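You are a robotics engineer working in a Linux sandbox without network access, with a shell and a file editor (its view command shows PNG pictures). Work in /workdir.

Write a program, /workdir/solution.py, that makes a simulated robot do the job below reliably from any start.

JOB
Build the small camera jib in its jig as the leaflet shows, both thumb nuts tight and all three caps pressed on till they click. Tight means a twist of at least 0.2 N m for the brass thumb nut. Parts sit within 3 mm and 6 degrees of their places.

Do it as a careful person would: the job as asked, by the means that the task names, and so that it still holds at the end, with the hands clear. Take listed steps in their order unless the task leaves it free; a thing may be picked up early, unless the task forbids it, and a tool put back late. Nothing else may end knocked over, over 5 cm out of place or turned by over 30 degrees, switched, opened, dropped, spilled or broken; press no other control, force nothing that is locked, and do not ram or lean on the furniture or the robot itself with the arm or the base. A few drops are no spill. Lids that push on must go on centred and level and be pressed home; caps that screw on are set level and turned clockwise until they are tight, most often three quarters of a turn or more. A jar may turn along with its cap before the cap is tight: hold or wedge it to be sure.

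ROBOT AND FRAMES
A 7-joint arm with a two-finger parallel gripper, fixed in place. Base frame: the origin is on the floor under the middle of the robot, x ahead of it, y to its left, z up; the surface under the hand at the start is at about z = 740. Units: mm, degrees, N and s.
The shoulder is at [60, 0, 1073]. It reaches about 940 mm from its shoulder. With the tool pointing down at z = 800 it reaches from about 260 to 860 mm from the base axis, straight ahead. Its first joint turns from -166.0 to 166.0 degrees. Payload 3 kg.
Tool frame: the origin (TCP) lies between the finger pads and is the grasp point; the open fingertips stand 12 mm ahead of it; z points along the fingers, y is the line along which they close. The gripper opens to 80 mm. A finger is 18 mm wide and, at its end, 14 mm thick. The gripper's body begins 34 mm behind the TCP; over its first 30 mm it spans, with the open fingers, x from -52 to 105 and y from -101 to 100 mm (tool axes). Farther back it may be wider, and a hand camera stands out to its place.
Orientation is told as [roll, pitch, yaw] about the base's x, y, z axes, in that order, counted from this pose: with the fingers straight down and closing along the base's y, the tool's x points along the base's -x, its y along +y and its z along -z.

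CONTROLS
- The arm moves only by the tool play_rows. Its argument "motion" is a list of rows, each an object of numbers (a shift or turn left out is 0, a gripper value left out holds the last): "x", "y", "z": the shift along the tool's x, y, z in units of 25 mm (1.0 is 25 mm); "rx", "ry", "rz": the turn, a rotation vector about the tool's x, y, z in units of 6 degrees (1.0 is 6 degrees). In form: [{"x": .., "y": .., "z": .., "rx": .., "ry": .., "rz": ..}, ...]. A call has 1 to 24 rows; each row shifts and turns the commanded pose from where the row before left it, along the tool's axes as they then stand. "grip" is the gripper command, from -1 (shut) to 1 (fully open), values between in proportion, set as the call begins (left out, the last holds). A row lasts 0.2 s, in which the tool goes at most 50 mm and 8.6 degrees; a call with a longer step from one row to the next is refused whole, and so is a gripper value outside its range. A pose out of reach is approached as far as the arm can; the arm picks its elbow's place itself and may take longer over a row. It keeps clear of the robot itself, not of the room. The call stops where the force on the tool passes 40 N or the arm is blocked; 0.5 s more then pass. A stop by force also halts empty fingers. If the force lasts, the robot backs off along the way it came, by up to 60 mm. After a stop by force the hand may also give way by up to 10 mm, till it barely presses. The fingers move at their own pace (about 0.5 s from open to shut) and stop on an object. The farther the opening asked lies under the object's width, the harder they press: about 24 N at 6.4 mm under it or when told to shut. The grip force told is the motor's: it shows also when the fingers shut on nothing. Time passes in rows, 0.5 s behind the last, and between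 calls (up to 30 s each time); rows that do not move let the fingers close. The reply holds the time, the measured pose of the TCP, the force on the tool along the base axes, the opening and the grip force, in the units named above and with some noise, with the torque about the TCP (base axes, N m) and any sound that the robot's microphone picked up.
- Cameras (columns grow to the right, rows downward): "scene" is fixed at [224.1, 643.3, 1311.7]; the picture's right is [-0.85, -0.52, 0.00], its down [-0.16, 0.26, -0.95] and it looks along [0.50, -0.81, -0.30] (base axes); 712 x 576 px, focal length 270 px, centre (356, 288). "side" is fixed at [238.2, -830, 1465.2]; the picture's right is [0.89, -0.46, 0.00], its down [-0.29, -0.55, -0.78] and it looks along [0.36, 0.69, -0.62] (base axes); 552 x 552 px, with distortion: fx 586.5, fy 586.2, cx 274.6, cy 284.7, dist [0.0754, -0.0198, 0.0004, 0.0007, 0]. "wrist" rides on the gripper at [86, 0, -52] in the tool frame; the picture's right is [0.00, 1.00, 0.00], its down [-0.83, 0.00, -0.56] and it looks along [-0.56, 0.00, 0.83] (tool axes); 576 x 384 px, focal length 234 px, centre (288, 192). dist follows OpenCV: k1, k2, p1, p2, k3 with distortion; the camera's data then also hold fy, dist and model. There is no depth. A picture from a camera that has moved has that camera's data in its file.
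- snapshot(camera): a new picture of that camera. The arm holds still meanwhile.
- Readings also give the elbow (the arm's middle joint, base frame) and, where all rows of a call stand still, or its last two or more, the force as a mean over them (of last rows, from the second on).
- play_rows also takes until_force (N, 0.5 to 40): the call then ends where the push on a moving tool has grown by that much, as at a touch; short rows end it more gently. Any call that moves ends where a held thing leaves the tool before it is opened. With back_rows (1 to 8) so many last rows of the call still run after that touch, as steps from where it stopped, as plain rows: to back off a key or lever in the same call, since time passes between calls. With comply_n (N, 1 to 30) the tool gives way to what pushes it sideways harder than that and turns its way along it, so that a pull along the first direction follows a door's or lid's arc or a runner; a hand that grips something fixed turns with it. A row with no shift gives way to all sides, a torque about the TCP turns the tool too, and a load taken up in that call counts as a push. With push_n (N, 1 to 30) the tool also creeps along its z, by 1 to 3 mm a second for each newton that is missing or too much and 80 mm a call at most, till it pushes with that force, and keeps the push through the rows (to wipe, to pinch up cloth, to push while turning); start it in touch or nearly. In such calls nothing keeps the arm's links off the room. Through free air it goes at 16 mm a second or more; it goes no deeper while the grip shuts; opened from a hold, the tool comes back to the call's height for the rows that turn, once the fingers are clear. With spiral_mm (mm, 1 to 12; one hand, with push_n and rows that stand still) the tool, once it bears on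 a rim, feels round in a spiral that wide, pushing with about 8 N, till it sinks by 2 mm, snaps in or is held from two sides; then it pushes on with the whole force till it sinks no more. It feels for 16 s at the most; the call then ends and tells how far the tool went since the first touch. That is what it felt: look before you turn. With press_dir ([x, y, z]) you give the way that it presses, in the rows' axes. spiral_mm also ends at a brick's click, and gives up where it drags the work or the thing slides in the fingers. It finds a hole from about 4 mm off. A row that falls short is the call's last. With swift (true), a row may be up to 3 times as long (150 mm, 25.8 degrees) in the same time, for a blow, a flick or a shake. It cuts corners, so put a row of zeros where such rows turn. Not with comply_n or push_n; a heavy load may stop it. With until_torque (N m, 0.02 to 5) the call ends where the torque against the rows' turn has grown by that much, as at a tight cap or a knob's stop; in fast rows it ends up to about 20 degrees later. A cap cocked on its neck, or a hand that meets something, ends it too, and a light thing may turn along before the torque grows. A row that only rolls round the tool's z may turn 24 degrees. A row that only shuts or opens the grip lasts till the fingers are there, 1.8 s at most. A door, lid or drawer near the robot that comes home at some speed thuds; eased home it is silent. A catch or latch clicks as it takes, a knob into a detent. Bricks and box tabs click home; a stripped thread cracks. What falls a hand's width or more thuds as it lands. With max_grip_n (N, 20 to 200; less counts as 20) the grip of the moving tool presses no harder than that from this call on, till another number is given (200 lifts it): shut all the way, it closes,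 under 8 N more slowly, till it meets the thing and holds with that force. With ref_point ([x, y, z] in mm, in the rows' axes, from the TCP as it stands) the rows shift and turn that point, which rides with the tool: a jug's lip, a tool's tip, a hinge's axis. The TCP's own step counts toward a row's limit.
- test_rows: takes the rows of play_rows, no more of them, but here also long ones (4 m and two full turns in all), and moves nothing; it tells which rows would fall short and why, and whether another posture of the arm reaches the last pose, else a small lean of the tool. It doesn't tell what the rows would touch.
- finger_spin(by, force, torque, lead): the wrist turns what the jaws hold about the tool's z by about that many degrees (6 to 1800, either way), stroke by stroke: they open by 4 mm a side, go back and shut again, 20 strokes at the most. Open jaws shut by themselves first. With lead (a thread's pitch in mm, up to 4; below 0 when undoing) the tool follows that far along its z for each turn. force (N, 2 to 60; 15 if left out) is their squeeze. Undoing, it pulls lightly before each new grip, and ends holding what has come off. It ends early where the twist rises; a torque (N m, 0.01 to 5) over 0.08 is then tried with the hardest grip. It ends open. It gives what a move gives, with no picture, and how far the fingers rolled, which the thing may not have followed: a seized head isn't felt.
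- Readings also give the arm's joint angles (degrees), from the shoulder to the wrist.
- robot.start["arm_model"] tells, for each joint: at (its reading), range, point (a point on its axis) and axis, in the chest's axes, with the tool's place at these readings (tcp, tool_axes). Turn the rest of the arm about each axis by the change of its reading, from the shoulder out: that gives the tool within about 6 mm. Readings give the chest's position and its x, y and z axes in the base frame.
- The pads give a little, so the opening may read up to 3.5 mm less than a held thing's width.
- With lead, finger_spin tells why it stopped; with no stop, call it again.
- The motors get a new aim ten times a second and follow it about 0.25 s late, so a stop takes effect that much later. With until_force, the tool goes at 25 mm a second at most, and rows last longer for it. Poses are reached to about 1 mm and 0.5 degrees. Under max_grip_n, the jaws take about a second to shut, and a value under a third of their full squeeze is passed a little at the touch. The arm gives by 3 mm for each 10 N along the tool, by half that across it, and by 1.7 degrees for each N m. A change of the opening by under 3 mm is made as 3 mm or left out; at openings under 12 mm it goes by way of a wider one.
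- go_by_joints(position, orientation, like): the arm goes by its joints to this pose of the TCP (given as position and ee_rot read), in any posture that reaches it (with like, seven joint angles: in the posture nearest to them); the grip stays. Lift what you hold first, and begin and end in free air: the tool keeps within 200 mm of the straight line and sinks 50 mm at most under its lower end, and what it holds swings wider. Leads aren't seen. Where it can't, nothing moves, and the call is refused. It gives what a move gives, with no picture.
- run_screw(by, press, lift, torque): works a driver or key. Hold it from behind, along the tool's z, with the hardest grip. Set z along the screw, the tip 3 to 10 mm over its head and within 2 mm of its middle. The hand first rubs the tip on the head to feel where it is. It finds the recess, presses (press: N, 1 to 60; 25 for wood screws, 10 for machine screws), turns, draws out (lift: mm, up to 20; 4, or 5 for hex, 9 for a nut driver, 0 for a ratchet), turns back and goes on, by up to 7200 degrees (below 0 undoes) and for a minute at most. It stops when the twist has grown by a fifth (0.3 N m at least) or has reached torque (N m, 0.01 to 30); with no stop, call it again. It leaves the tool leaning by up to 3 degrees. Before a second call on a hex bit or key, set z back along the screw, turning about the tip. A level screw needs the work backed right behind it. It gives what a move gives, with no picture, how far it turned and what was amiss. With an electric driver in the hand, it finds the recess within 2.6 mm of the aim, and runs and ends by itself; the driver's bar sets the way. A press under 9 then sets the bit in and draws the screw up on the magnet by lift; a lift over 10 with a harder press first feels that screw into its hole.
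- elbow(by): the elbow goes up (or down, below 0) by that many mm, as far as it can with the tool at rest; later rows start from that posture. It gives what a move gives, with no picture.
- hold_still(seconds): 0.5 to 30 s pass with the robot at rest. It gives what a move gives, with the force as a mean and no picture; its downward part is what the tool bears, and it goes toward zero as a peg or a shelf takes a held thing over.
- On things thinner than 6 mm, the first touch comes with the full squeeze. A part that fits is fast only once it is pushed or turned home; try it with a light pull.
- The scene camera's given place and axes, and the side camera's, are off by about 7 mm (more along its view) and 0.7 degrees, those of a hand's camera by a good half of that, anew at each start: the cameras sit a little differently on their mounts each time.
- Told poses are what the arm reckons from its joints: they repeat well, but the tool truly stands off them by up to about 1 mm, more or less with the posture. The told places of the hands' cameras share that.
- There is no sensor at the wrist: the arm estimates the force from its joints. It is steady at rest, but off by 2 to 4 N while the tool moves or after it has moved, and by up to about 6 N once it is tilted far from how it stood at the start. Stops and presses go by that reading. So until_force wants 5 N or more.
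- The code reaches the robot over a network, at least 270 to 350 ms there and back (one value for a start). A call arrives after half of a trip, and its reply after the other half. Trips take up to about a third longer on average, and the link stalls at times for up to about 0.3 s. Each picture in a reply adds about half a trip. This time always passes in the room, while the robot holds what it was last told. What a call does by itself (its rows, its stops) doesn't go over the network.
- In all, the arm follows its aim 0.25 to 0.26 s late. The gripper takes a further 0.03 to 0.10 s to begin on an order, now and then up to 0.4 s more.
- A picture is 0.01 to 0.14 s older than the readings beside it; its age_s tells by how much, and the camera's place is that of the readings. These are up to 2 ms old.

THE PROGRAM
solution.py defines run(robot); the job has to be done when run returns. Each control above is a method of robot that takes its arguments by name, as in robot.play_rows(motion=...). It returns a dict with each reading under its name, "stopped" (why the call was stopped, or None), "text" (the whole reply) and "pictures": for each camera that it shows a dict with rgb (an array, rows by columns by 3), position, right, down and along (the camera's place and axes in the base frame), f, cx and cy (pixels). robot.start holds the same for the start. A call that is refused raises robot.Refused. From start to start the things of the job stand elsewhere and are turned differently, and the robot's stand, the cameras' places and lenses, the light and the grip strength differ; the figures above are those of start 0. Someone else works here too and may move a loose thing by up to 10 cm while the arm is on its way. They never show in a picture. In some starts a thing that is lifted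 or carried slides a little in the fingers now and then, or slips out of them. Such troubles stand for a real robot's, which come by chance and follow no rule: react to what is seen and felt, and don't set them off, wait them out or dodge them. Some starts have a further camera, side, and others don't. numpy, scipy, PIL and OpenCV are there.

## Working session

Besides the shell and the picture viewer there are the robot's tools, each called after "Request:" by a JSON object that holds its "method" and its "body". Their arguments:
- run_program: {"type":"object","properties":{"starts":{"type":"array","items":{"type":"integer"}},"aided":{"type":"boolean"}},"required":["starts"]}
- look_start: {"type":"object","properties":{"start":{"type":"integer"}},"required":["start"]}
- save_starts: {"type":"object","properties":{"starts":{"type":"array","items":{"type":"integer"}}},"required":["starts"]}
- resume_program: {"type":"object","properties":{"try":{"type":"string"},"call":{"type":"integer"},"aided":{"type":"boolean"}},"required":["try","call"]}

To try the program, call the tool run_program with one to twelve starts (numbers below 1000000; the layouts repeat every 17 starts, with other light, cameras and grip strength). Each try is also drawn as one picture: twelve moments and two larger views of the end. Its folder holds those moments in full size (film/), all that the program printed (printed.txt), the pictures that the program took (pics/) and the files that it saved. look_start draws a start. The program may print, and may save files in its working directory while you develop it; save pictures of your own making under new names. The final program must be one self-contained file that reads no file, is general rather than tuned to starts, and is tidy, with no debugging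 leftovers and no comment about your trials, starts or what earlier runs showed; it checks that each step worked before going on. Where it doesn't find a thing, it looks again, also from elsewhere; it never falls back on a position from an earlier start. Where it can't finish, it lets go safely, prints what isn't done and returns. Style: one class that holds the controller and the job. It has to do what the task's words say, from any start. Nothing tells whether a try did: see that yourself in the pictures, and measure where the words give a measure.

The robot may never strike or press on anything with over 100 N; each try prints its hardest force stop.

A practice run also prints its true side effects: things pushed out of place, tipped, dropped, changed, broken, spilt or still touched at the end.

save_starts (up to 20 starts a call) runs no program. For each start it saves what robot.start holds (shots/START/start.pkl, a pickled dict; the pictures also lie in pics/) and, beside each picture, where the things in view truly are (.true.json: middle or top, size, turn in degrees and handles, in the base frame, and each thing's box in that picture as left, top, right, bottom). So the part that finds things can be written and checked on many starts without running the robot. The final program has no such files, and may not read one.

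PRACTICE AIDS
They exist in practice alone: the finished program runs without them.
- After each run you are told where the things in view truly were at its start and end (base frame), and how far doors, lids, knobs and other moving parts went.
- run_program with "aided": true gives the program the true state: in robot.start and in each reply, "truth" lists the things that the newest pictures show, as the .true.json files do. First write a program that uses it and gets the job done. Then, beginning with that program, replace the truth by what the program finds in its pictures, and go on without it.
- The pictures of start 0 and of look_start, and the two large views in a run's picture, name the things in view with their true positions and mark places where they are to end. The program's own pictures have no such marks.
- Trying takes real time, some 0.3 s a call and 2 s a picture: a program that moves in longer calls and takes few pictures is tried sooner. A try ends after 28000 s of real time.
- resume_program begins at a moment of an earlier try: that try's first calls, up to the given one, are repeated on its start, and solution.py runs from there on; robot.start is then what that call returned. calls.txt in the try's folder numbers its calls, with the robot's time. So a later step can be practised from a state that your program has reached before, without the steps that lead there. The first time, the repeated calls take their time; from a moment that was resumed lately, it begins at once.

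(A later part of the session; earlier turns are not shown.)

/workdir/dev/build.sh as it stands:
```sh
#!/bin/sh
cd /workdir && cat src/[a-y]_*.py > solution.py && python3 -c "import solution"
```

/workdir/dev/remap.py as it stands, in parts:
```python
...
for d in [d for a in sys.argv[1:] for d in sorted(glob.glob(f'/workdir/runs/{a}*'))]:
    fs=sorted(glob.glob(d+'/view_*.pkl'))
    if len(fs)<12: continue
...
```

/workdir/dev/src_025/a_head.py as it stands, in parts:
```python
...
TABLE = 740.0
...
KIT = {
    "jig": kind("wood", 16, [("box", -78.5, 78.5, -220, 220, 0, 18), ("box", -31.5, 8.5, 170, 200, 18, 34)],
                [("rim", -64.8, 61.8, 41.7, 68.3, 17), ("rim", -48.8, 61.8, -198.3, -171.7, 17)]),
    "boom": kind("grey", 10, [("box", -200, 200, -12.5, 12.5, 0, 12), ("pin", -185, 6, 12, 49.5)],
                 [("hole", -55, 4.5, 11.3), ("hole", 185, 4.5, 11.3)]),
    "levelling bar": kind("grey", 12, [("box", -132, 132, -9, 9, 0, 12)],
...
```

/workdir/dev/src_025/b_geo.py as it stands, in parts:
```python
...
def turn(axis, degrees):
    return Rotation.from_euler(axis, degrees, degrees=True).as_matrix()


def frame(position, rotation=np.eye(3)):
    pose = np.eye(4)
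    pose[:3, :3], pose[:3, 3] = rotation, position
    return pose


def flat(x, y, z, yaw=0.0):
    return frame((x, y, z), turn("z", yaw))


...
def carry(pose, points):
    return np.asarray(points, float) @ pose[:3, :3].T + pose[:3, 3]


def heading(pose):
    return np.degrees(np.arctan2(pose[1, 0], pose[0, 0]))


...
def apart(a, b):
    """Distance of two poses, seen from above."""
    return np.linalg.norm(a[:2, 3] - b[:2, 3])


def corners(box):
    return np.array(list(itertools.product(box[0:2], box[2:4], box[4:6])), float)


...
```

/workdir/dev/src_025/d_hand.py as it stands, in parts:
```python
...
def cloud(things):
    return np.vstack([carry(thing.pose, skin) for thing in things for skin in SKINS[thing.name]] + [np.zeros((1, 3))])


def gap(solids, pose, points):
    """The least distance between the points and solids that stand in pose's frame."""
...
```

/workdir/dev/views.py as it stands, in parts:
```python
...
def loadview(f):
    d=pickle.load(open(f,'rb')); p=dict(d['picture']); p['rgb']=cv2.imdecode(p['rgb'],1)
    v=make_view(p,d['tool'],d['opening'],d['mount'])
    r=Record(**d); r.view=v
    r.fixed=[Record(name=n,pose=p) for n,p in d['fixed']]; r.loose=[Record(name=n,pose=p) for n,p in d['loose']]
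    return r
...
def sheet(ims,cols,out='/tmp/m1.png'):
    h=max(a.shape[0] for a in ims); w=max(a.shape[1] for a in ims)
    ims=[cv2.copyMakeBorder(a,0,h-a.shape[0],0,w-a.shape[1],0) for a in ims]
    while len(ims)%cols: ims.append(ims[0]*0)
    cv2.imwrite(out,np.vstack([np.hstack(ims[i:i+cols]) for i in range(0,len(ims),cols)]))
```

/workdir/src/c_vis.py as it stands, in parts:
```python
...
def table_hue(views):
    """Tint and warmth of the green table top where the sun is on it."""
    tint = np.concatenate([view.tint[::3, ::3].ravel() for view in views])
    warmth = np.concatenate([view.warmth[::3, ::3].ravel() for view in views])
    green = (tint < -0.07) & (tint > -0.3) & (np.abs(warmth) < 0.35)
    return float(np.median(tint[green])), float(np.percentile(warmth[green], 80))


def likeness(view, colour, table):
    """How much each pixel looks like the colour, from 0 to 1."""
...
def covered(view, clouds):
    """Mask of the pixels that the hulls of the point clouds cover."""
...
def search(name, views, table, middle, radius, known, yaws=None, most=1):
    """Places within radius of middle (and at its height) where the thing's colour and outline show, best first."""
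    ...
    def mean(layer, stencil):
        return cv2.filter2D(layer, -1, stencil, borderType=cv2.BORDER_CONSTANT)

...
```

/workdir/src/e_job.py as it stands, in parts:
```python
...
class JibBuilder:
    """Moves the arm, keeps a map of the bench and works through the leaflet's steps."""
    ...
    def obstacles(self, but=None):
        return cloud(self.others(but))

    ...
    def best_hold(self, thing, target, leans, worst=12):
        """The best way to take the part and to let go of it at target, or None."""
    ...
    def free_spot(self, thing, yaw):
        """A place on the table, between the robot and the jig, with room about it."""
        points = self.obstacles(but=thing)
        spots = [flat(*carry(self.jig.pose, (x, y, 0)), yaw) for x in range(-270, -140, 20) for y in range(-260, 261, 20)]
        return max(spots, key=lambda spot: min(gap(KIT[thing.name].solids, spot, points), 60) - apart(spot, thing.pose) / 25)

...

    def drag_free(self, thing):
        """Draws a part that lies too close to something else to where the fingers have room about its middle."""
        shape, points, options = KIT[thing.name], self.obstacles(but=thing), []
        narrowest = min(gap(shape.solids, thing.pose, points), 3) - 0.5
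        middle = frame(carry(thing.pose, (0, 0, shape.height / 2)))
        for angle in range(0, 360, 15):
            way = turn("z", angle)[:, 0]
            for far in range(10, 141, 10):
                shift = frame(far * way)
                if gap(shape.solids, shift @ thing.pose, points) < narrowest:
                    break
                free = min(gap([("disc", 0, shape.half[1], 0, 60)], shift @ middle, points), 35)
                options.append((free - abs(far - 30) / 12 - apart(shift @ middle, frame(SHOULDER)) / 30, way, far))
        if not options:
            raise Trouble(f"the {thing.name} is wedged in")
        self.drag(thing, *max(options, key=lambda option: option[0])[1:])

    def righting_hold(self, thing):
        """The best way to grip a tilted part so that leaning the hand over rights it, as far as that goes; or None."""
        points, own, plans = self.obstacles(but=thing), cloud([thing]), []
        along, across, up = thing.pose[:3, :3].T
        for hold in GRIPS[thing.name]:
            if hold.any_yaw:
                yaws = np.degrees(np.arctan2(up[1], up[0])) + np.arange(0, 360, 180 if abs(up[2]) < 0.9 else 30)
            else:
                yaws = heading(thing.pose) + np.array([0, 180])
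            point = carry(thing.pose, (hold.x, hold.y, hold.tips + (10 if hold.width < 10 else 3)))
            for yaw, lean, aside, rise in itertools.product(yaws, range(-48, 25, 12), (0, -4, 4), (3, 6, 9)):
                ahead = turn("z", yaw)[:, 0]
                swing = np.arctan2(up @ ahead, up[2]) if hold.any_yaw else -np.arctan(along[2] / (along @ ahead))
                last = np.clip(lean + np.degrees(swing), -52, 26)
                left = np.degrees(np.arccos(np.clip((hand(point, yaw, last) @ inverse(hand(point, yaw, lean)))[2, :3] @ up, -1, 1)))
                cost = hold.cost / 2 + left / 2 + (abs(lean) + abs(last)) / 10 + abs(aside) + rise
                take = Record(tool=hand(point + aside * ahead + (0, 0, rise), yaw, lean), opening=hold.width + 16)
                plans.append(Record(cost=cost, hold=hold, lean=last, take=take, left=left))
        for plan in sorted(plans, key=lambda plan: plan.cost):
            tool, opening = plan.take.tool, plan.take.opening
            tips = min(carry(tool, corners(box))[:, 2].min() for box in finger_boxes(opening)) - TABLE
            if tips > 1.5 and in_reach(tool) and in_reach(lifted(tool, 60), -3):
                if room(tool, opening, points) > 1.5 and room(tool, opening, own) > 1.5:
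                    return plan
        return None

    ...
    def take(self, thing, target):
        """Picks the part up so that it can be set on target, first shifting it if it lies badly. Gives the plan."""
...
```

View /tmp/m1.png

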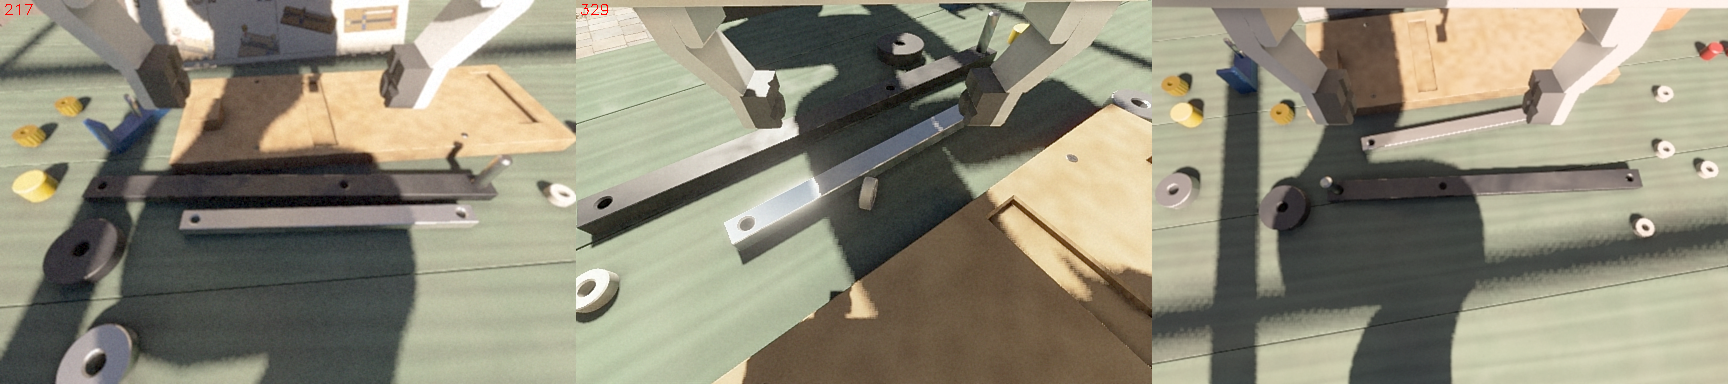

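```bash
cd /workdir; cat > /tmp/ed.py <<'E'
def sub(path, old, new):
    s=open(path).read(); assert s.count(old)==1,(path,old,s.count(old)); open(path,'w').write(s.replace(old,new))
J='src/e_job.py'
s=open(J).read(); a=s.index("    def drag_free(self"); b=s.index("    def righting_hold")
s=s[:a]+'''    def drag_free(self, thing):
        """Draws a part that lies too close to something else away from it; if it is hemmed in, a neighbour instead."""
        options = []
        for mover in self.loose:
            if mover is thing or gap(KIT[thing.name].solids, thing.pose, cloud([mover])) < 25:
                solids, points = KIT[mover.name].solids, self.obstacles(but=mover)
                for way in (turn("z", angle)[:, 0] for angle in range(0, 360, 15)):
                    now, *then = (gap(solids, frame(far * way) @ mover.pose, points) for far in (0, 10, 20, 30))
                    options.append((np.mean(then) - now + 8 * (mover is thing), mover, way))
        self.drag(*max(options, key=lambda option: option[0])[1:], 30)

'''+s[b:]
open(J,'w').write(s)
E
python3 /tmp/ed.py; dev/build.sh; cat > /tmp/a.py <<'E'
from views import *
class R: start={'position':[0,0,0],'ee_rot':[0,0,0]}
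for run,n in ((4,199),(4,217),(4,607),(3,329)):
    r=loadview(f'/workdir/runs/025_start{run}/view_{n:03d}.pkl')
    b=JibBuilder(R); b.fixed=r.fixed; b.loose=r.loose; b.jig=r.fixed[0]
    name={199:'boom',217:'boom',607:'levelling bar',329:'spacer'}[n]
    t=min([t for t in r.loose if t.name==name],key=lambda t:apart(t.pose,r.tool))
    def drag(thing,way,far):
        print(run,n,name,'->',thing.name,thing.pose[:3,3],way,far); thing.pose=frame((far-5)*way)@thing.pose
    b.drag=drag
    for k in range(3):
        b.drag_free(t)
        spot=b.free_spot(t,90); p=b.best_hold(t,spot,(0,6,12),worst=99); print('  plan',p and (p.hold.x,p.lean,p.take.opening))
        if p: break
E
PYTHONPATH=$PYTHONPATH:dev python3 /tmp/a.py; grep "check mast" runs/023_start37/log.txt | cut -c1-100;  grep -c "check mast" runs/023_start35/log.txt
```

```text
4 199 boom -> levelling bar [601.04 -64.01 740.  ] [-1.  0.  0.] 30
  plan (-15, 0, 41)
4 217 boom -> levelling bar [601.04 -64.01 740.  ] [-1.  0.  0.] 30
  plan (-15, 0, 31)
4 607 levelling bar -> levelling bar [601.61 -64.09 740.  ] [-1.  0.  0.] 30
  plan (0, 0, 34)
3 329 spacer -> spacer [ 631.19 -132.13  750.95] [0.71 0.71 0.  ] 30
  plan (0, 0, 38)
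[92]   check mast bracket [2.57 0.51 0.01 0.01 0.01 0.02] 0.39
[94]   check mast bracket [-1.69  0.96  0.   -0.    0.01  0.08] 0.18
[175]   check mast bracket [2.29 0.28 0.01 0.01 0.01 0.15] 0.39
[177]   check mast bracket [-1.83  0.75  0.   -0.    0.01  0.23] 0.2
[258]   check mast bracket [2.04 0.24 0.01 0.01 0.01 0.5 ] 0.29
[260]   check mast bracket [-1.84  2.15  0.   -0.    0.01 -0.46] 0.22
[341]   check mast bracket [1.87 0.29 0.01 0.01 0.01 0.15] 0.36
[343]   check mast bracket [-1.81  2.39  0.   -0.    0.01  0.15] 0.21
12
```

```bash
cd /workdir; dev/build.sh; tail -5 solution.py; grep -n "DROPS = " solution.py
```

```text
    def things(self, things):
        self.log("map", "; ".join(f"{t.name} {t.pose[0, 3]:.0f},{t.pose[1, 3]:.0f},{t.pose[2, 3]:.0f} {heading(t.pose):.0f} s{t.score:.2f}" for t in things))


DEV = Dev()
1504:    DROPS = False
```

Request:
{"method": "run_program", "body": {"starts": [38,39,40,41,42,43]}}

```text
start 38: the program ran to its end; ended at 1358 s after 701 calls; force stops 16, the hardest at 42 N; side effects: none; picture: runs/026_start38/film.png
truly, at the start (base frame, mm): mast bracket middle [768.0, 141.0, 761.0], turned -116.0 degrees; camera bracket middle [888.0, -312.0, 763.0], turned -107.0 degrees; spacer middle [612.0, -296.0, 744.0], turned -76.0 degrees; spacer middle [695.0, -509.0, 744.0], turned -67.0 degrees; spacer middle [593.0, -365.0, 744.0], turned -85.0 degrees; spacer middle [631.0, -453.0, 744.0], turned -78.0 degrees; jib boom middle [521.0, -147.0, 765.0], turned -98.0 degrees; leveling bar middle [608.0, -65.0, 746.0], turned -97.0 degrees; large counterweight middle [587.0, 145.0, 747.0], turned -110.0 degrees; small counterweight middle [508.0, 105.0, 746.0], turned -83.0 degrees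; brass thumb nut middle [738.0, 269.0, 748.0], turned -112.0 degrees; pin cap middle [679.0, -558.0, 747.0], turned -60.0 degrees; brass thumb nut middle [793.0, 248.0, 748.0], turned -96.0 degrees; pin cap middle [691.0, -395.0, 747.0], turned -92.0 degrees; post cap middle [662.0, 224.0, 748.0], turned -110.0 degrees
truly, at the end (base frame, mm): mast bracket middle [748.0, -75.0, 773.0], turned -90.0 degrees; camera bracket middle [755.0, -332.0, 775.0], turned -90.0 degrees; spacer middle [793.0, -76.0, 770.0], turned -47.0 degrees; spacer middle [738.0, -316.0, 770.0], turned -38.0 degrees; spacer middle [739.0, -76.0, 770.0], turned -56.0 degrees; spacer middle [793.0, -316.0, 770.0], turned -34.0 degrees; jib boom middle [738.0, -130.0, 799.0], turned -90.0 degrees; leveling bar middle [793.0, -196.0, 780.0], turned 90.0 degrees; large counterweight middle [739.0, 55.0, 793.0], turned -64.0 degrees; small counterweight middle [739.0, 54.0, 806.0], turned -98.0 degrees; brass thumb nut middle [738.0, -75.0, 794.0], turned -155.0 degrees; pin cap middle [738.0, -316.0, 794.0], turned -54.0 degrees; brass thumb nut middle [793.0, -76.0, 794.0], turned -139.0 degrees; pin cap middle [793.0, -316.0, 794.0], turned -47.0 degrees; post cap middle [739.0, 55.0, 821.0], turned -125.0 degrees; leaflet middle [994.0, -30.0, 873.0], turned -86.0 degrees
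The jib is built.

start 39: the program ran to its end; ended at 132 s after 71 calls; force stops 0; side effects: none; picture: runs/026_start39/film.png
truly, at the start (base frame, mm): mast bracket middle [703.0, 137.0, 761.0], turned -126.0 degrees; camera bracket middle [843.0, -440.0, 763.0], turned -75.0 degrees; spacer middle [529.0, -335.0, 744.0], turned -67.0 degrees; spacer middle [594.0, -486.0, 744.0], turned -60.0 degrees; spacer middle [747.0, -404.0, 744.0], turned -86.0 degrees; spacer middle [648.0, -455.0, 744.0], turned -78.0 degrees; jib boom middle [570.0, -58.0, 765.0], turned -96.0 degrees; leveling bar middle [649.0, -174.0, 746.0], turned -87.0 degrees; large counterweight middle [485.0, 36.0, 747.0], turned -65.0 degrees; small counterweight middle [547.0, 265.0, 746.0], turned -79.0 degrees; brass thumb nut middle [743.0, 217.0, 748.0], turned -66.0 degrees; pin cap middle [540.0, -448.0, 747.0], turned -111.0 degrees; brass thumb nut middle [831.0, 270.0, 748.0], turned -75.0 degrees; pin cap middle [757.0, -524.0, 747.0], turned -90.0 degrees; post cap middle [553.0, 188.0, 748.0], turned -71.0 degrees
truly, at the end (base frame, mm): mast bracket middle [703.0, 137.0, 761.0], turned -126.0 degrees; camera bracket middle [843.0, -440.0, 763.0], turned -75.0 degrees; spacer middle [529.0, -335.0, 744.0], turned -67.0 degrees; spacer middle [594.0, -486.0, 744.0], turned -60.0 degrees; spacer middle [747.0, -404.0, 744.0], turned -86.0 degrees; spacer middle [648.0, -455.0, 744.0], turned -78.0 degrees; jib boom middle [570.0, -58.0, 765.0], turned -96.0 degrees; leveling bar middle [649.0, -174.0, 746.0], turned -87.0 degrees; large counterweight middle [485.0, 36.0, 747.0], turned -65.0 degrees; small counterweight middle [547.0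, 265.0, 746.0], turned -79.0 degrees; brass thumb nut middle [743.0, 217.0, 748.0], turned -66.0 degrees; pin cap middle [540.0, -448.0, 747.0], turned -111.0 degrees; brass thumb nut middle [831.0, 270.0, 748.0], turned -75.0 degrees; pin cap middle [757.0, -524.0, 747.0], turned -90.0 degrees; post cap middle [553.0, 188.0, 748.0], turned -71.0 degrees; leaflet middle [998.0, 6.0, 873.0], turned -81.0 degrees
Stopped, since the jig was not found. Not mounted: 1 x boom, 1 x levelling bar, 1 x mast bracket, 1 x camera bracket, 1 x large counterweight, 1 x small counterweight, 1 x post cap, 2 x thumb nut, 2 x pin cap, 4 x spacer.

start 40: the program ran to its end; ended at 1582 s after 772 calls; force stops 13, the hardest at 45 N; side effects: none; picture: runs/026_start40/film.png
truly, at the start (base frame, mm): mast bracket middle [741.0, 157.0, 761.0], turned -78.0 degrees; camera bracket middle [729.0, -403.0, 763.0], turned -96.0 degrees; spacer middle [587.0, -388.0, 744.0], turned -97.0 degrees; spacer middle [498.0, -424.0, 744.0], turned -70.0 degrees; spacer middle [642.0, -405.0, 744.0], turned -78.0 degrees; spacer middle [613.0, -447.0, 744.0], turned -109.0 degrees; jib boom middle [541.0, -155.0, 765.0], turned -76.0 degrees; leveling bar middle [651.0, -108.0, 746.0], turned -94.0 degrees; large counterweight middle [534.0, 119.0, 747.0], turned -90.0 degrees; small counterweight middle [632.0, 140.0, 746.0], turned -91.0 degrees; brass thumb nut middle [849.0, 247.0, 748.0], turned -115.0 degrees; pin cap middle [685.0, -468.0, 747.0], turned -106.0 degrees; brass thumb nut middle [739.0, 272.0, 748.0], turned -114.0 degrees; pin cap middle [797.0, -466.0, 747.0], turned -90.0 degrees; post cap middle [668.0, 238.0, 748.0], turned -68.0 degrees
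truly, at the end (base frame, mm): mast bracket middle [748.0, -75.0, 773.0], turned -90.0 degrees; camera bracket middle [756.0, -331.0, 775.0], turned -90.0 degrees; spacer middle [793.0, -75.0, 770.0], turned -68.0 degrees; spacer middle [738.0, -314.0, 770.0], turned -25.0 degrees; spacer middle [738.0, -75.0, 770.0], turned -92.0 degrees; spacer middle [793.0, -315.0, 770.0], turned -64.0 degrees; jib boom middle [738.0, -130.0, 799.0], turned -90.0 degrees; leveling bar middle [793.0, -195.0, 780.0], turned 90.0 degrees; large counterweight middle [739.0, 56.0, 793.0], turned -45.0 degrees; small counterweight middle [739.0, 56.0, 806.0], turned -105.0 degrees; brass thumb nut middle [793.0, -75.0, 794.0], turned -156.0 degrees; pin cap middle [738.0, -315.0, 794.0], turned -106.0 degrees; brass thumb nut middle [738.0, -75.0, 794.0], turned -157.0 degrees; pin cap middle [793.0, -315.0, 794.0], turned -94.0 degrees; post cap middle [739.0, 55.0, 821.0], turned -83.0 degrees; leaflet middle [1030.0, -89.0, 873.0], turned -91.0 degrees
Trying the spacer again: the spacer has slid in the fingers.
The jib is built.

start 41: the program ran to its end; ended at 1453 s after 739 calls; force stops 16, the hardest at 42 N; side effects: none; picture: runs/026_start41/film.png
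truly, at the start (base frame, mm): mast bracket middle [758.0, 118.0, 761.0], turned -96.0 degrees; camera bracket middle [807.0, -448.0, 763.0], turned -58.0 degrees; spacer middle [715.0, -459.0, 744.0], turned -56.0 degrees; spacer middle [508.0, -345.0, 744.0], turned -57.0 degrees; spacer middle [625.0, -385.0, 744.0], turned -67.0 degrees; spacer middle [576.0, -455.0, 744.0], turned -119.0 degrees; jib boom middle [561.0, -120.0, 765.0], turned -92.0 degrees; leveling bar middle [653.0, -113.0, 746.0], turned -87.0 degrees; large counterweight middle [604.0, 157.0, 747.0], turned -85.0 degrees; small counterweight middle [652.0, 305.0, 746.0], turned -116.0 degrees; brass thumb nut middle [847.0, 204.0, 748.0], turned -100.0 degrees; pin cap middle [614.0, -528.0, 747.0], turned -113.0 degrees; brass thumb nut middle [796.0, 263.0, 748.0], turned -117.0 degrees; pin cap middle [666.0, -539.0, 747.0], turned -67.0 degrees; post cap middle [622.0, 237.0, 748.0], turned -107.0 degrees
truly, at the end (base frame, mm): mast bracket middle [748.0, -75.0, 773.0], turned -90.0 degrees; camera bracket middle [756.0, -332.0, 775.0], turned -90.0 degrees; spacer middle [793.0, -315.0, 770.0], turned -27.0 degrees; spacer middle [737.0, -75.0, 770.0], turned -14.0 degrees; spacer middle [792.0, -75.0, 770.0], turned -37.0 degrees; spacer middle [738.0, -315.0, 770.0], turned -79.0 degrees; jib boom middle [738.0, -130.0, 799.0], turned -90.0 degrees; leveling bar middle [793.0, -195.0, 780.0], turned -90.0 degrees; large counterweight middle [738.0, 54.0, 793.0], turned -40.0 degrees; small counterweight middle [738.0, 54.0, 806.0], turned -146.0 degrees; brass thumb nut middle [793.0, -75.0, 794.0], turned -135.0 degrees; pin cap middle [738.0, -315.0, 794.0], turned -98.0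 degrees; brass thumb nut middle [738.0, -75.0, 794.0], turned -161.0 degrees; pin cap middle [793.0, -315.0, 794.0], turned -51.0 degrees; post cap middle [738.0, 55.0, 821.0], turned -149.0 degrees; leaflet middle [982.0, -78.0, 873.0], turned -76.0 degrees
Trying the spacer again: the spacer slipped out of the fingers.
The jib is built.

start 42: the program ran to its end; ended at 1404 s after 690 calls; force stops 14, the hardest at 41 N; side effects: none; picture: runs/026_start42/film.png
truly, at the start (base frame, mm): mast bracket middle [792.0, 136.0, 761.0], turned -62.0 degrees; camera bracket middle [755.0, -434.0, 763.0], turned -72.0 degrees; spacer middle [615.0, -328.0, 744.0], turned -118.0 degrees; spacer middle [540.0, -445.0, 744.0], turned -109.0 degrees; spacer middle [604.0, -383.0, 744.0], turned -55.0 degrees; spacer middle [606.0, -445.0, 744.0], turned -75.0 degrees; jib boom middle [530.0, -162.0, 765.0], turned -92.0 degrees; leveling bar middle [655.0, -103.0, 746.0], turned -94.0 degrees; large counterweight middle [646.0, 142.0, 747.0], turned -88.0 degrees; small counterweight middle [471.0, 109.0, 746.0], turned -62.0 degrees; brass thumb nut middle [728.0, 279.0, 748.0], turned -111.0 degrees; pin cap middle [541.0, -494.0, 747.0], turned -121.0 degrees; brass thumb nut middle [835.0, 240.0, 748.0], turned -94.0 degrees; pin cap middle [681.0, -535.0, 747.0], turned -95.0 degrees; post cap middle [626.0, 204.0, 748.0], turned -90.0 degrees
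truly, at the end (base frame, mm): mast bracket middle [748.0, -75.0, 773.0], turned -90.0 degrees; camera bracket middle [756.0, -331.0, 775.0], turned -90.0 degrees; spacer middle [793.0, -75.0, 770.0], turned -89.0 degrees; spacer middle [738.0, -315.0, 770.0], turned -64.0 degrees; spacer middle [738.0, -75.0, 770.0], turned -21.0 degrees; spacer middle [793.0, -315.0, 770.0], turned -31.0 degrees; jib boom middle [738.0, -130.0, 799.0], turned -90.0 degrees; leveling bar middle [793.0, -195.0, 780.0], turned 90.0 degrees; large counterweight middle [738.0, 55.0, 793.0], turned -13.0 degrees; small counterweight middle [738.0, 55.0, 806.0], turned -78.0 degrees; brass thumb nut middle [738.0, -75.0, 794.0], turned -168.0 degrees; pin cap middle [793.0, -315.0, 794.0], turned -107.0 degrees; brass thumb nut middle [793.0, -75.0, 794.0], turned -131.0 degrees; pin cap middle [738.0, -315.0, 794.0], turned -80.0 degrees; post cap middle [738.0, 55.0, 821.0], turned -105.0 degrees; leaflet middle [983.0, -165.0, 873.0], turned -98.0 degrees
The jib is built.

start 43: the program ran to its end; ended at 1731 s after 852 calls; force stops 15, the hardest at 40 N; side effects: none; picture: runs/026_start43/film.png
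truly, at the start (base frame, mm): mast bracket middle [867.0, 155.0, 761.0], turned -59.0 degrees; camera bracket middle [742.0, -431.0, 763.0], turned -112.0 degrees; spacer middle [596.0, -384.0, 744.0], turned -73.0 degrees; spacer middle [555.0, -458.0, 744.0], turned -119.0 degrees; spacer middle [632.0, -337.0, 744.0], turned -89.0 degrees; spacer middle [651.0, -485.0, 744.0], turned -115.0 degrees; jib boom middle [543.0, -136.0, 765.0], turned -79.0 degrees; leveling bar middle [650.0, -173.0, 746.0], turned -96.0 degrees; large counterweight middle [569.0, 135.0, 747.0], turned -86.0 degrees; small counterweight middle [469.0, 134.0, 746.0], turned -69.0 degrees; brass thumb nut middle [844.0, 258.0, 748.0], turned -60.0 degrees; pin cap middle [598.0, -502.0, 747.0], turned -108.0 degrees; brass thumb nut middle [758.0, 123.0, 748.0], turned -55.0 degrees; pin cap middle [717.0, -558.0, 747.0], turned -106.0 degrees; post cap middle [637.0, 170.0, 748.0], turned -122.0 degrees
truly, at the end (base frame, mm): mast bracket middle [748.0, -76.0, 773.0], turned -90.0 degrees; camera bracket middle [755.0, -332.0, 775.0], turned -90.0 degrees; spacer middle [738.0, -76.0, 770.0], turned -44.0 degrees; spacer middle [737.0, -316.0, 770.0], turned -75.0 degrees; spacer middle [793.0, -75.0, 770.0], turned -134.0 degrees; spacer middle [793.0, -315.0, 770.0], turned -72.0 degrees; jib boom middle [737.0, -130.0, 799.0], turned -90.0 degrees; leveling bar middle [792.0, -196.0, 780.0], turned 90.0 degrees; large counterweight middle [738.0, 54.0, 793.0], turned -42.0 degrees; small counterweight middle [738.0, 54.0, 806.0], turned -84.0 degrees; brass thumb nut middle [738.0, -75.0, 794.0], turned -102.0 degrees; pin cap middle [792.0, -316.0, 794.0], turned -92.0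 degrees; brass thumb nut middle [793.0, -76.0, 794.0], turned -127.0 degrees; pin cap middle [737.0, -316.0, 794.0], turned -102.0 degrees; post cap middle [737.0, 55.0, 821.0], turned -137.0 degrees; leaflet middle [957.0, -171.0, 873.0], turned -84.0 degrees
Trying the spacer again: the spacer cannot be gripped.
The jib is built.
```

```bash
cd /workdir; cat > /tmp/a.py <<'E'
from views import *
d='/workdir/runs/026_start39'
fs=sorted(glob.glob(d+'/view_*.pkl')); print(len(fs))
R=[loadview(f) for f in fs]
views=[r.view for r in R[:6]]
table=table_hue(views); print(table)
print([(t.pose[:3,3],heading(t.pose),t.score) for t in search('jig',views,table,(650,-100,TABLE),400,[])])
sheet([cv2.putText(r.view.rgb[::-1,::-1,::-1].astype('u1').copy(),f[-7:-4],(3,14),0,0.5,(0,0,255),1) for r,f in zip(R[:12],fs)],3)
E
PYTHONPATH=$PYTHONPATH:dev python3 /tmp/a.py
```

```text
33
(-0.1589539498090744, 0.09932631999254227)
[(array([ 726., -132.,  740.]), np.float64(6.000000000000001), 0.3109275698661804)]
```

View /tmp/m1.png

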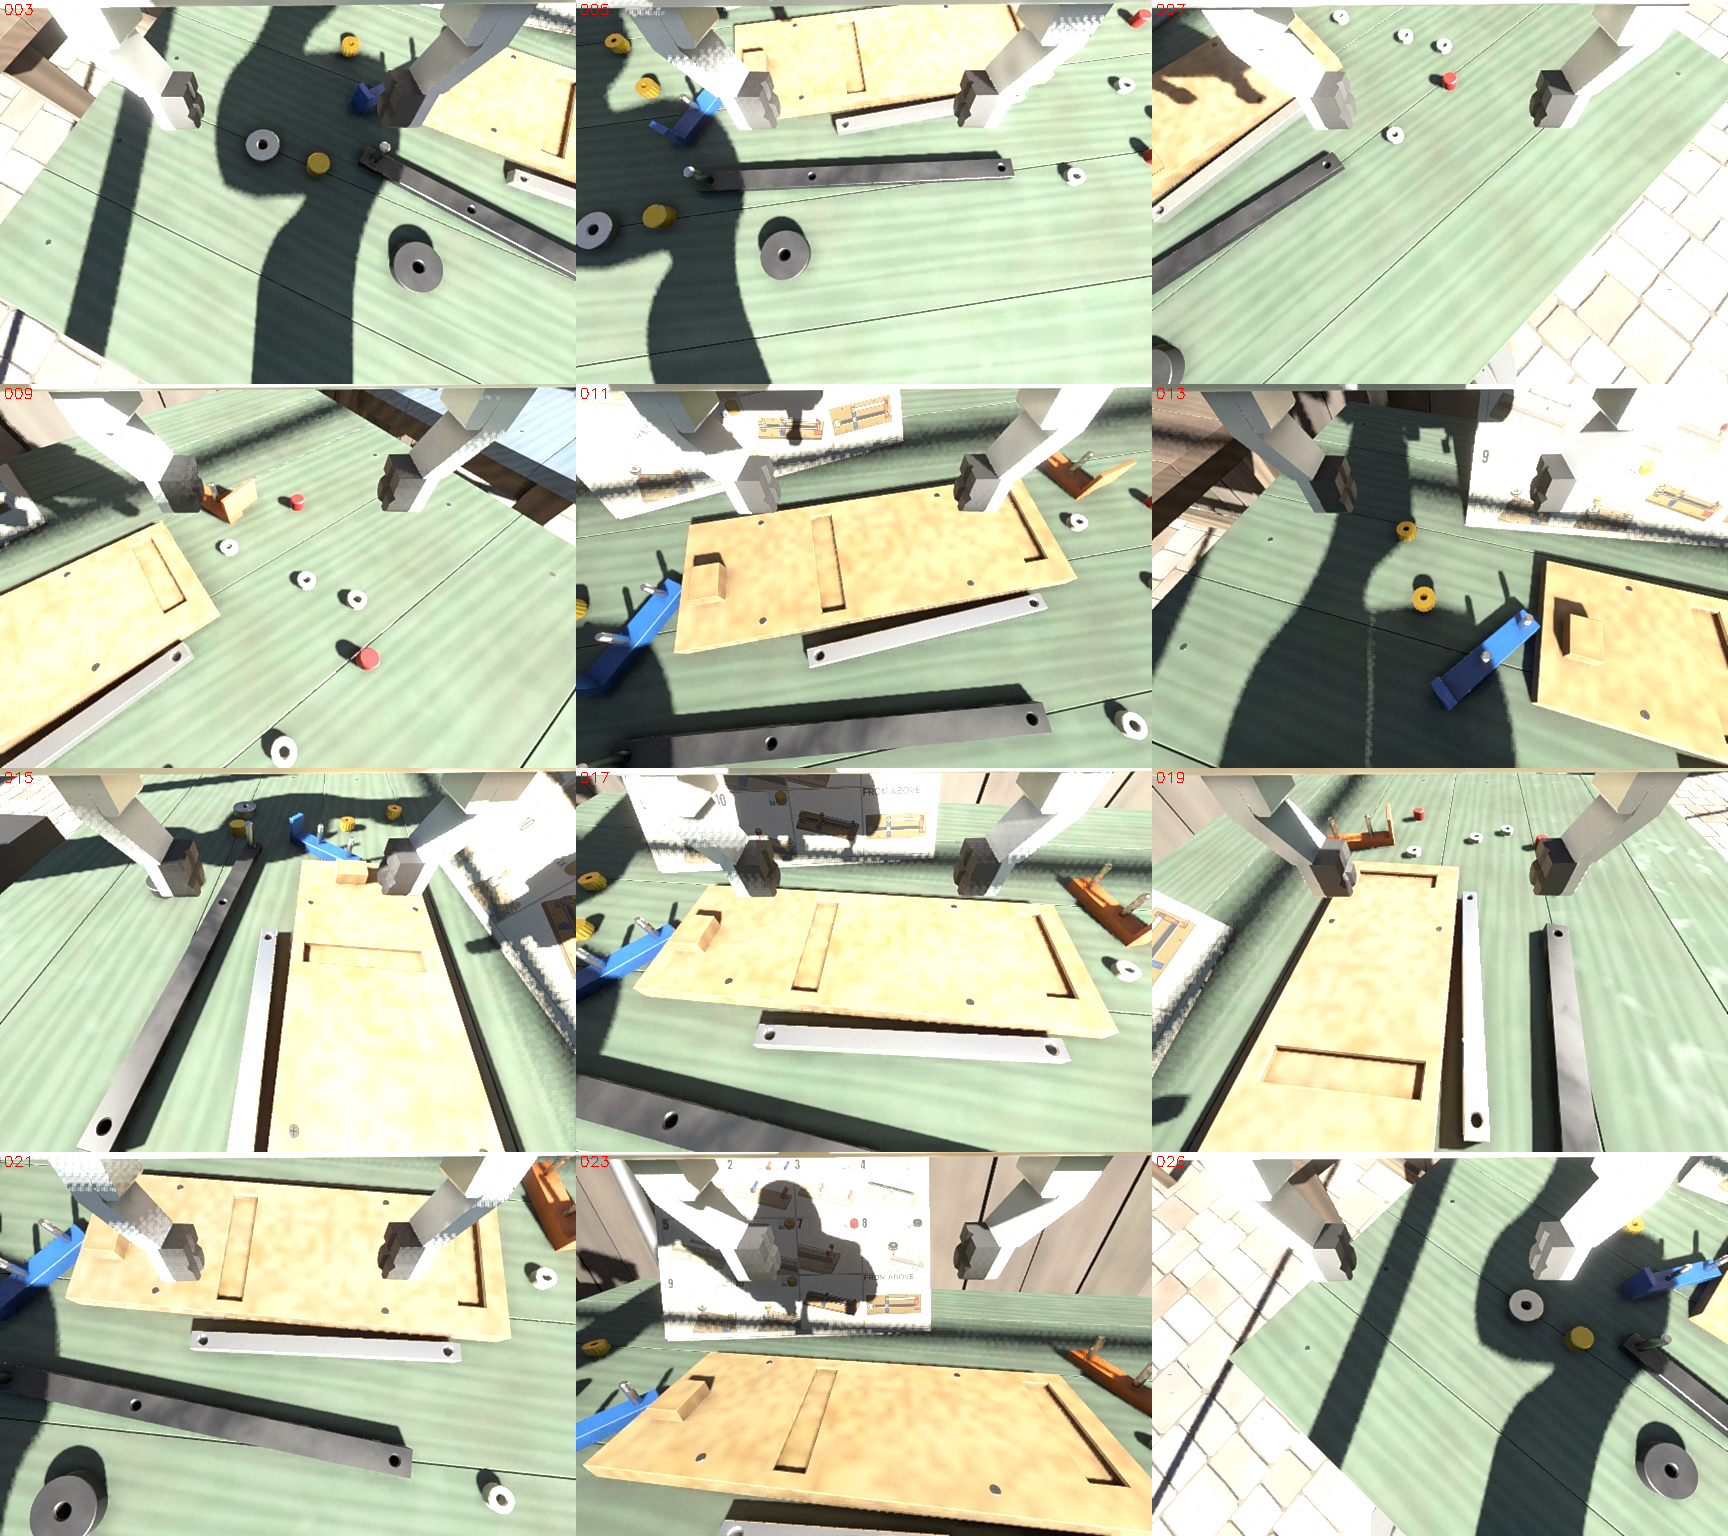

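Request:
{"method": "save_starts", "body": {"starts": [1000,1001,1002,1003,1004,1005,1006,1007,1008,1009,1010,1011,1012,1013,1014,1015,1016,1017,1018,39]}}

```text
shots/1000: start.pkl, pics/000_scene.true.json, pics/000_wrist.true.json, pics/000_side.true.json
shots/1001: start.pkl, pics/000_scene.true.json, pics/000_wrist.true.json, pics/000_side.true.json
shots/1002: start.pkl, pics/000_scene.true.json, pics/000_wrist.true.json, pics/000_side.true.json
shots/1003: start.pkl, pics/000_scene.true.json, pics/000_wrist.true.json, pics/000_side.true.json
shots/1004: start.pkl, pics/000_scene.true.json, pics/000_wrist.true.json, pics/000_side.true.json
shots/1005: start.pkl, pics/000_scene.true.json, pics/000_wrist.true.json, pics/000_side.true.json
shots/1006: start.pkl, pics/000_scene.true.json, pics/000_wrist.true.json, pics/000_side.true.json
shots/1007: start.pkl, pics/000_scene.true.json, pics/000_wrist.true.json, pics/000_side.true.json
shots/1008: start.pkl, pics/000_scene.true.json, pics/000_wrist.true.json, pics/000_side.true.json
shots/1009: start.pkl, pics/000_scene.true.json, pics/000_wrist.true.json, pics/000_side.true.json
shots/1010: start.pkl, pics/000_scene.true.json, pics/000_wrist.true.json, pics/000_side.true.json
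shots/1011: start.pkl, pics/000_scene.true.json, pics/000_wrist.true.json, pics/000_side.true.json
shots/1012: start.pkl, pics/000_scene.true.json, pics/000_wrist.true.json, pics/000_side.true.json
shots/1013: start.pkl, pics/000_scene.true.json, pics/000_wrist.true.json, pics/000_side.true.json
shots/1014: start.pkl, pics/000_scene.true.json, pics/000_wrist.true.json, pics/000_side.true.json
shots/1015: start.pkl, pics/000_scene.true.json, pics/000_wrist.true.json, pics/000_side.true.json
shots/1016: start.pkl, pics/000_scene.true.json, pics/000_wrist.true.json, pics/000_side.true.json
shots/1017: start.pkl, pics/000_scene.true.json, pics/000_wrist.true.json, pics/000_side.true.json
shots/1018: start.pkl, pics/000_scene.true.json, pics/000_wrist.true.json, pics/000_side.true.json
shots/39: start.pkl, pics/000_scene.true.json, pics/000_wrist.true.json, pics/000_side.true.json
```

```bash
cd /workdir; ls shots | tr '\n' ' '; ls shots/39 shots/39/pics; cat > /tmp/a.py <<'E'
from views import *
d='/workdir/runs/026_start39'
fs=sorted(glob.glob(d+'/view_*.pkl'))
R=[loadview(f) for f in fs[:11]]
table=table_hue([r.view for r in R[:6]])
jig=flat(749.5,-130,740)
for r in R:
    v=r.view; m=(covered(v,[carry(jig,corners((-65,65,-205,160,18,18)))])*v.clear)>0
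    if m.sum()>100: print(np.percentile(v.rgb[m],[10,50,90],axis=0).ravel(),np.percentile(v.tint[m]-table[0],[10,50,90]),np.percentile(v.warmth[m]-table[1],[10,50,90]),likeness(v,'wood',table)[m].mean().round(2))
E
PYTHONPATH=$PYTHONPATH:dev python3 /tmp/a.py
```

```text
0 1 10 1000 1001 1002 1003 1004 1005 1006 1007 1008 1009 1010 1011 1012 1013 1014 1015 1016 1017 1018 11 12 13 14 15 16 2 3 39 4 5 6 7 8 9 shots/39:
pics
start.pkl

shots/39/pics:
000_scene.json
000_scene.png
000_scene.true.json
000_side.json
000_side.png
000_side.true.json
000_wrist.json
000_wrist.png
000_wrist.true.json
[252. 246. 180. 255. 255. 210. 255. 255. 227.] [0.03 0.07 0.11] [-0.    0.06  0.17] 0.63
[253. 253. 191. 255. 255. 213. 255. 255. 232.] [0.03 0.08 0.11] [-0.02  0.05  0.12] 0.59
[ 97.  80.  64. 254. 240. 179. 255. 255. 205.] [0.04 0.07 0.22] [0.08 0.14 0.21] 0.75
[253. 249. 190. 255. 255. 209. 255. 255. 226.] [0.04 0.06 0.1 ] [0.   0.06 0.14] 0.64
[253. 222. 154. 255. 239. 171. 255. 252. 187.] [0.02 0.05 0.1 ] [0.15 0.21 0.26] 0.49
[253. 228. 160. 255. 242. 172. 255. 253. 186.] [0.02 0.04 0.08] [0.16 0.2  0.24] 0.33
[254. 253. 199. 255. 255. 220. 255. 255. 240.] [0.04 0.09 0.13] [-0.05  0.02  0.1 ] 0.52
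[253. 245. 179. 255. 255. 203. 255. 255. 223.] [0.03 0.05 0.1 ] [0.01 0.09 0.18] 0.5
[253. 239. 179. 255. 252. 200. 255. 255. 216.] [0.05 0.06 0.09] [0.04 0.1  0.17] 0.76
[253. 232. 170. 255. 248. 195. 255. 255. 213.] [0.05 0.07 0.09] [0.05 0.11 0.2 ] 0.86
[248. 208. 144. 255. 227. 162. 255. 241. 176.] [0.05 0.09 0.13] [0.19 0.24 0.29] 0.89
```

Request:
{"method": "save_starts", "body": {"starts": [1019,1020,1021,1022,1023,1024,1025,1026,1027,1028,1029,1030,1031,1032,1033,1034,1035,1036,1037,1038]}}

```text
shots/1019: start.pkl, pics/000_scene.true.json, pics/000_wrist.true.json, pics/000_side.true.json
shots/1020: start.pkl, pics/000_scene.true.json, pics/000_wrist.true.json, pics/000_side.true.json
shots/1021: start.pkl, pics/000_scene.true.json, pics/000_wrist.true.json, pics/000_side.true.json
shots/1022: start.pkl, pics/000_scene.true.json, pics/000_wrist.true.json, pics/000_side.true.json
shots/1023: start.pkl, pics/000_scene.true.json, pics/000_wrist.true.json, pics/000_side.true.json
shots/1024: start.pkl, pics/000_scene.true.json, pics/000_wrist.true.json, pics/000_side.true.json
shots/1025: start.pkl, pics/000_scene.true.json, pics/000_wrist.true.json, pics/000_side.true.json
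shots/1026: start.pkl, pics/000_scene.true.json, pics/000_wrist.true.json, pics/000_side.true.json
shots/1027: start.pkl, pics/000_scene.true.json, pics/000_wrist.true.json, pics/000_side.true.json
shots/1028: start.pkl, pics/000_scene.true.json, pics/000_wrist.true.json, pics/000_side.true.json
shots/1029: start.pkl, pics/000_scene.true.json, pics/000_wrist.true.json, pics/000_side.true.json
shots/1030: start.pkl, pics/000_scene.true.json, pics/000_wrist.true.json, pics/000_side.true.json
shots/1031: start.pkl, pics/000_scene.true.json, pics/000_wrist.true.json, pics/000_side.true.json
shots/1032: start.pkl, pics/000_scene.true.json, pics/000_wrist.true.json, pics/000_side.true.json
shots/1033: start.pkl, pics/000_scene.true.json, pics/000_wrist.true.json, pics/000_side.true.json
shots/1034: start.pkl, pics/000_scene.true.json, pics/000_wrist.true.json, pics/000_side.true.json
shots/1035: start.pkl, pics/000_scene.true.json, pics/000_wrist.true.json, pics/000_side.true.json
shots/1036: start.pkl, pics/000_scene.true.json, pics/000_wrist.true.json, pics/000_side.true.json
shots/1037: start.pkl, pics/000_scene.true.json, pics/000_wrist.true.json, pics/000_side.true.json
shots/1038: start.pkl, pics/000_scene.true.json, pics/000_wrist.true.json, pics/000_side.true.json
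```

Request:
{"method": "save_starts", "body": {"starts": [1039,1040,1041,1042,1043,1044,1045,1046,1047,1048,1049,1050,1051,1052,1053,1054,1055,1056,1057,1058]}}

```text
shots/1039: start.pkl, pics/000_scene.true.json, pics/000_wrist.true.json, pics/000_side.true.json
shots/1040: start.pkl, pics/000_scene.true.json, pics/000_wrist.true.json, pics/000_side.true.json
shots/1041: start.pkl, pics/000_scene.true.json, pics/000_wrist.true.json, pics/000_side.true.json
shots/1042: start.pkl, pics/000_scene.true.json, pics/000_wrist.true.json, pics/000_side.true.json
shots/1043: start.pkl, pics/000_scene.true.json, pics/000_wrist.true.json, pics/000_side.true.json
shots/1044: start.pkl, pics/000_scene.true.json, pics/000_wrist.true.json, pics/000_side.true.json
shots/1045: start.pkl, pics/000_scene.true.json, pics/000_wrist.true.json, pics/000_side.true.json
shots/1046: start.pkl, pics/000_scene.true.json, pics/000_wrist.true.json, pics/000_side.true.json
shots/1047: start.pkl, pics/000_scene.true.json, pics/000_wrist.true.json, pics/000_side.true.json
shots/1048: start.pkl, pics/000_scene.true.json, pics/000_wrist.true.json, pics/000_side.true.json
shots/1049: start.pkl, pics/000_scene.true.json, pics/000_wrist.true.json, pics/000_side.true.json
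shots/1050: start.pkl, pics/000_scene.true.json, pics/000_wrist.true.json, pics/000_side.true.json
shots/1051: start.pkl, pics/000_scene.true.json, pics/000_wrist.true.json, pics/000_side.true.json
shots/1052: start.pkl, pics/000_scene.true.json, pics/000_wrist.true.json, pics/000_side.true.json
shots/1053: start.pkl, pics/000_scene.true.json, pics/000_wrist.true.json, pics/000_side.true.json
shots/1054: start.pkl, pics/000_scene.true.json, pics/000_wrist.true.json, pics/000_side.true.json
shots/1055: start.pkl, pics/000_scene.true.json, pics/000_wrist.true.json, pics/000_side.true.json
shots/1056: start.pkl, pics/000_scene.true.json, pics/000_wrist.true.json, pics/000_side.true.json
shots/1057: start.pkl, pics/000_scene.true.json, pics/000_wrist.true.json, pics/000_side.true.json
shots/1058: start.pkl, pics/000_scene.true.json, pics/000_wrist.true.json, pics/000_side.true.json
```

Request:
{"method": "save_starts", "body": {"starts": [1059,1060,1061,1062,1063,1064,1065,1066,1067,1068,1069,1070,1071,1072,1073,1074,1075,1076,1077,1078]}}

```text
shots/1059: start.pkl, pics/000_scene.true.json, pics/000_wrist.true.json, pics/000_side.true.json
shots/1060: start.pkl, pics/000_scene.true.json, pics/000_wrist.true.json, pics/000_side.true.json
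shots/1061: start.pkl, pics/000_scene.true.json, pics/000_wrist.true.json, pics/000_side.true.json
shots/1062: start.pkl, pics/000_scene.true.json, pics/000_wrist.true.json, pics/000_side.true.json
shots/1063: start.pkl, pics/000_scene.true.json, pics/000_wrist.true.json, pics/000_side.true.json
shots/1064: start.pkl, pics/000_scene.true.json, pics/000_wrist.true.json, pics/000_side.true.json
shots/1065: start.pkl, pics/000_scene.true.json, pics/000_wrist.true.json, pics/000_side.true.json
shots/1066: start.pkl, pics/000_scene.true.json, pics/000_wrist.true.json, pics/000_side.true.json
shots/1067: start.pkl, pics/000_scene.true.json, pics/000_wrist.true.json, pics/000_side.true.json
shots/1068: start.pkl, pics/000_scene.true.json, pics/000_wrist.true.json, pics/000_side.true.json
shots/1069: start.pkl, pics/000_scene.true.json, pics/000_wrist.true.json, pics/000_side.true.json
shots/1070: start.pkl, pics/000_scene.true.json, pics/000_wrist.true.json, pics/000_side.true.json
shots/1071: start.pkl, pics/000_scene.true.json, pics/000_wrist.true.json, pics/000_side.true.json
shots/1072: start.pkl, pics/000_scene.true.json, pics/000_wrist.true.json, pics/000_side.true.json
shots/1073: start.pkl, pics/000_scene.true.json, pics/000_wrist.true.json, pics/000_side.true.json
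shots/1074: start.pkl, pics/000_scene.true.json, pics/000_wrist.true.json, pics/000_side.true.json
shots/1075: start.pkl, pics/000_scene.true.json, pics/000_wrist.true.json, pics/000_side.true.json
shots/1076: start.pkl, pics/000_scene.true.json, pics/000_wrist.true.json, pics/000_side.true.json
shots/1077: start.pkl, pics/000_scene.true.json, pics/000_wrist.true.json, pics/000_side.true.json
shots/1078: start.pkl, pics/000_scene.true.json, pics/000_wrist.true.json, pics/000_side.true.json
```

Request:
{"method": "save_starts", "body": {"starts": [1079,1080,1081,1082,1083,1084,1085,1086,1087,1088,1089,1090,1091,1092,1093,1094,1095,1096,1097,1098]}}

```text
shots/1079: start.pkl, pics/000_scene.true.json, pics/000_wrist.true.json, pics/000_side.true.json
shots/1080: start.pkl, pics/000_scene.true.json, pics/000_wrist.true.json, pics/000_side.true.json
shots/1081: start.pkl, pics/000_scene.true.json, pics/000_wrist.true.json, pics/000_side.true.json
shots/1082: start.pkl, pics/000_scene.true.json, pics/000_wrist.true.json, pics/000_side.true.json
shots/1083: start.pkl, pics/000_scene.true.json, pics/000_wrist.true.json, pics/000_side.true.json
shots/1084: start.pkl, pics/000_scene.true.json, pics/000_wrist.true.json, pics/000_side.true.json
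shots/1085: start.pkl, pics/000_scene.true.json, pics/000_wrist.true.json, pics/000_side.true.json
shots/1086: start.pkl, pics/000_scene.true.json, pics/000_wrist.true.json, pics/000_side.true.json
shots/1087: start.pkl, pics/000_scene.true.json, pics/000_wrist.true.json, pics/000_side.true.json
shots/1088: start.pkl, pics/000_scene.true.json, pics/000_wrist.true.json, pics/000_side.true.json
shots/1089: start.pkl, pics/000_scene.true.json, pics/000_wrist.true.json, pics/000_side.true.json
shots/1090: start.pkl, pics/000_scene.true.json, pics/000_wrist.true.json, pics/000_side.true.json
shots/1091: start.pkl, pics/000_scene.true.json, pics/000_wrist.true.json, pics/000_side.true.json
shots/1092: start.pkl, pics/000_scene.true.json, pics/000_wrist.true.json, pics/000_side.true.json
shots/1093: start.pkl, pics/000_scene.true.json, pics/000_wrist.true.json, pics/000_side.true.json
shots/1094: start.pkl, pics/000_scene.true.json, pics/000_wrist.true.json, pics/000_side.true.json
shots/1095: start.pkl, pics/000_scene.true.json, pics/000_wrist.true.json, pics/000_side.true.json
shots/1096: start.pkl, pics/000_scene.true.json, pics/000_wrist.true.json, pics/000_side.true.json
shots/1097: start.pkl, pics/000_scene.true.json, pics/000_wrist.true.json, pics/000_side.true.json
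shots/1098: start.pkl, pics/000_scene.true.json, pics/000_wrist.true.json, pics/000_side.true.json
```

Request:
{"method": "save_starts", "body": {"starts": [1099,1100,1101,1102,1103,1104,1105,1106,1107,1108,1109,1110,1111,1112,1113,1114,1115,1116,1117,1118]}}

```text
shots/1099: start.pkl, pics/000_scene.true.json, pics/000_wrist.true.json, pics/000_side.true.json
shots/1100: start.pkl, pics/000_scene.true.json, pics/000_wrist.true.json, pics/000_side.true.json
shots/1101: start.pkl, pics/000_scene.true.json, pics/000_wrist.true.json, pics/000_side.true.json
shots/1102: start.pkl, pics/000_scene.true.json, pics/000_wrist.true.json, pics/000_side.true.json
shots/1103: start.pkl, pics/000_scene.true.json, pics/000_wrist.true.json, pics/000_side.true.json
shots/1104: start.pkl, pics/000_scene.true.json, pics/000_wrist.true.json, pics/000_side.true.json
shots/1105: start.pkl, pics/000_scene.true.json, pics/000_wrist.true.json, pics/000_side.true.json
shots/1106: start.pkl, pics/000_scene.true.json, pics/000_wrist.true.json, pics/000_side.true.json
shots/1107: start.pkl, pics/000_scene.true.json, pics/000_wrist.true.json, pics/000_side.true.json
shots/1108: start.pkl, pics/000_scene.true.json, pics/000_wrist.true.json, pics/000_side.true.json
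shots/1109: start.pkl, pics/000_scene.true.json, pics/000_wrist.true.json, pics/000_side.true.json
shots/1110: start.pkl, pics/000_scene.true.json, pics/000_wrist.true.json, pics/000_side.true.json
shots/1111: start.pkl, pics/000_scene.true.json, pics/000_wrist.true.json, pics/000_side.true.json
shots/1112: start.pkl, pics/000_scene.true.json, pics/000_wrist.true.json, pics/000_side.true.json
shots/1113: start.pkl, pics/000_scene.true.json, pics/000_wrist.true.json, pics/000_side.true.json
shots/1114: start.pkl, pics/000_scene.true.json, pics/000_wrist.true.json, pics/000_side.true.json
shots/1115: start.pkl, pics/000_scene.true.json, pics/000_wrist.true.json, pics/000_side.true.json
shots/1116: start.pkl, pics/000_scene.true.json, pics/000_wrist.true.json, pics/000_side.true.json
shots/1117: start.pkl, pics/000_scene.true.json, pics/000_wrist.true.json, pics/000_side.true.json
shots/1118: start.pkl, pics/000_scene.true.json, pics/000_wrist.true.json, pics/000_side.true.json
```

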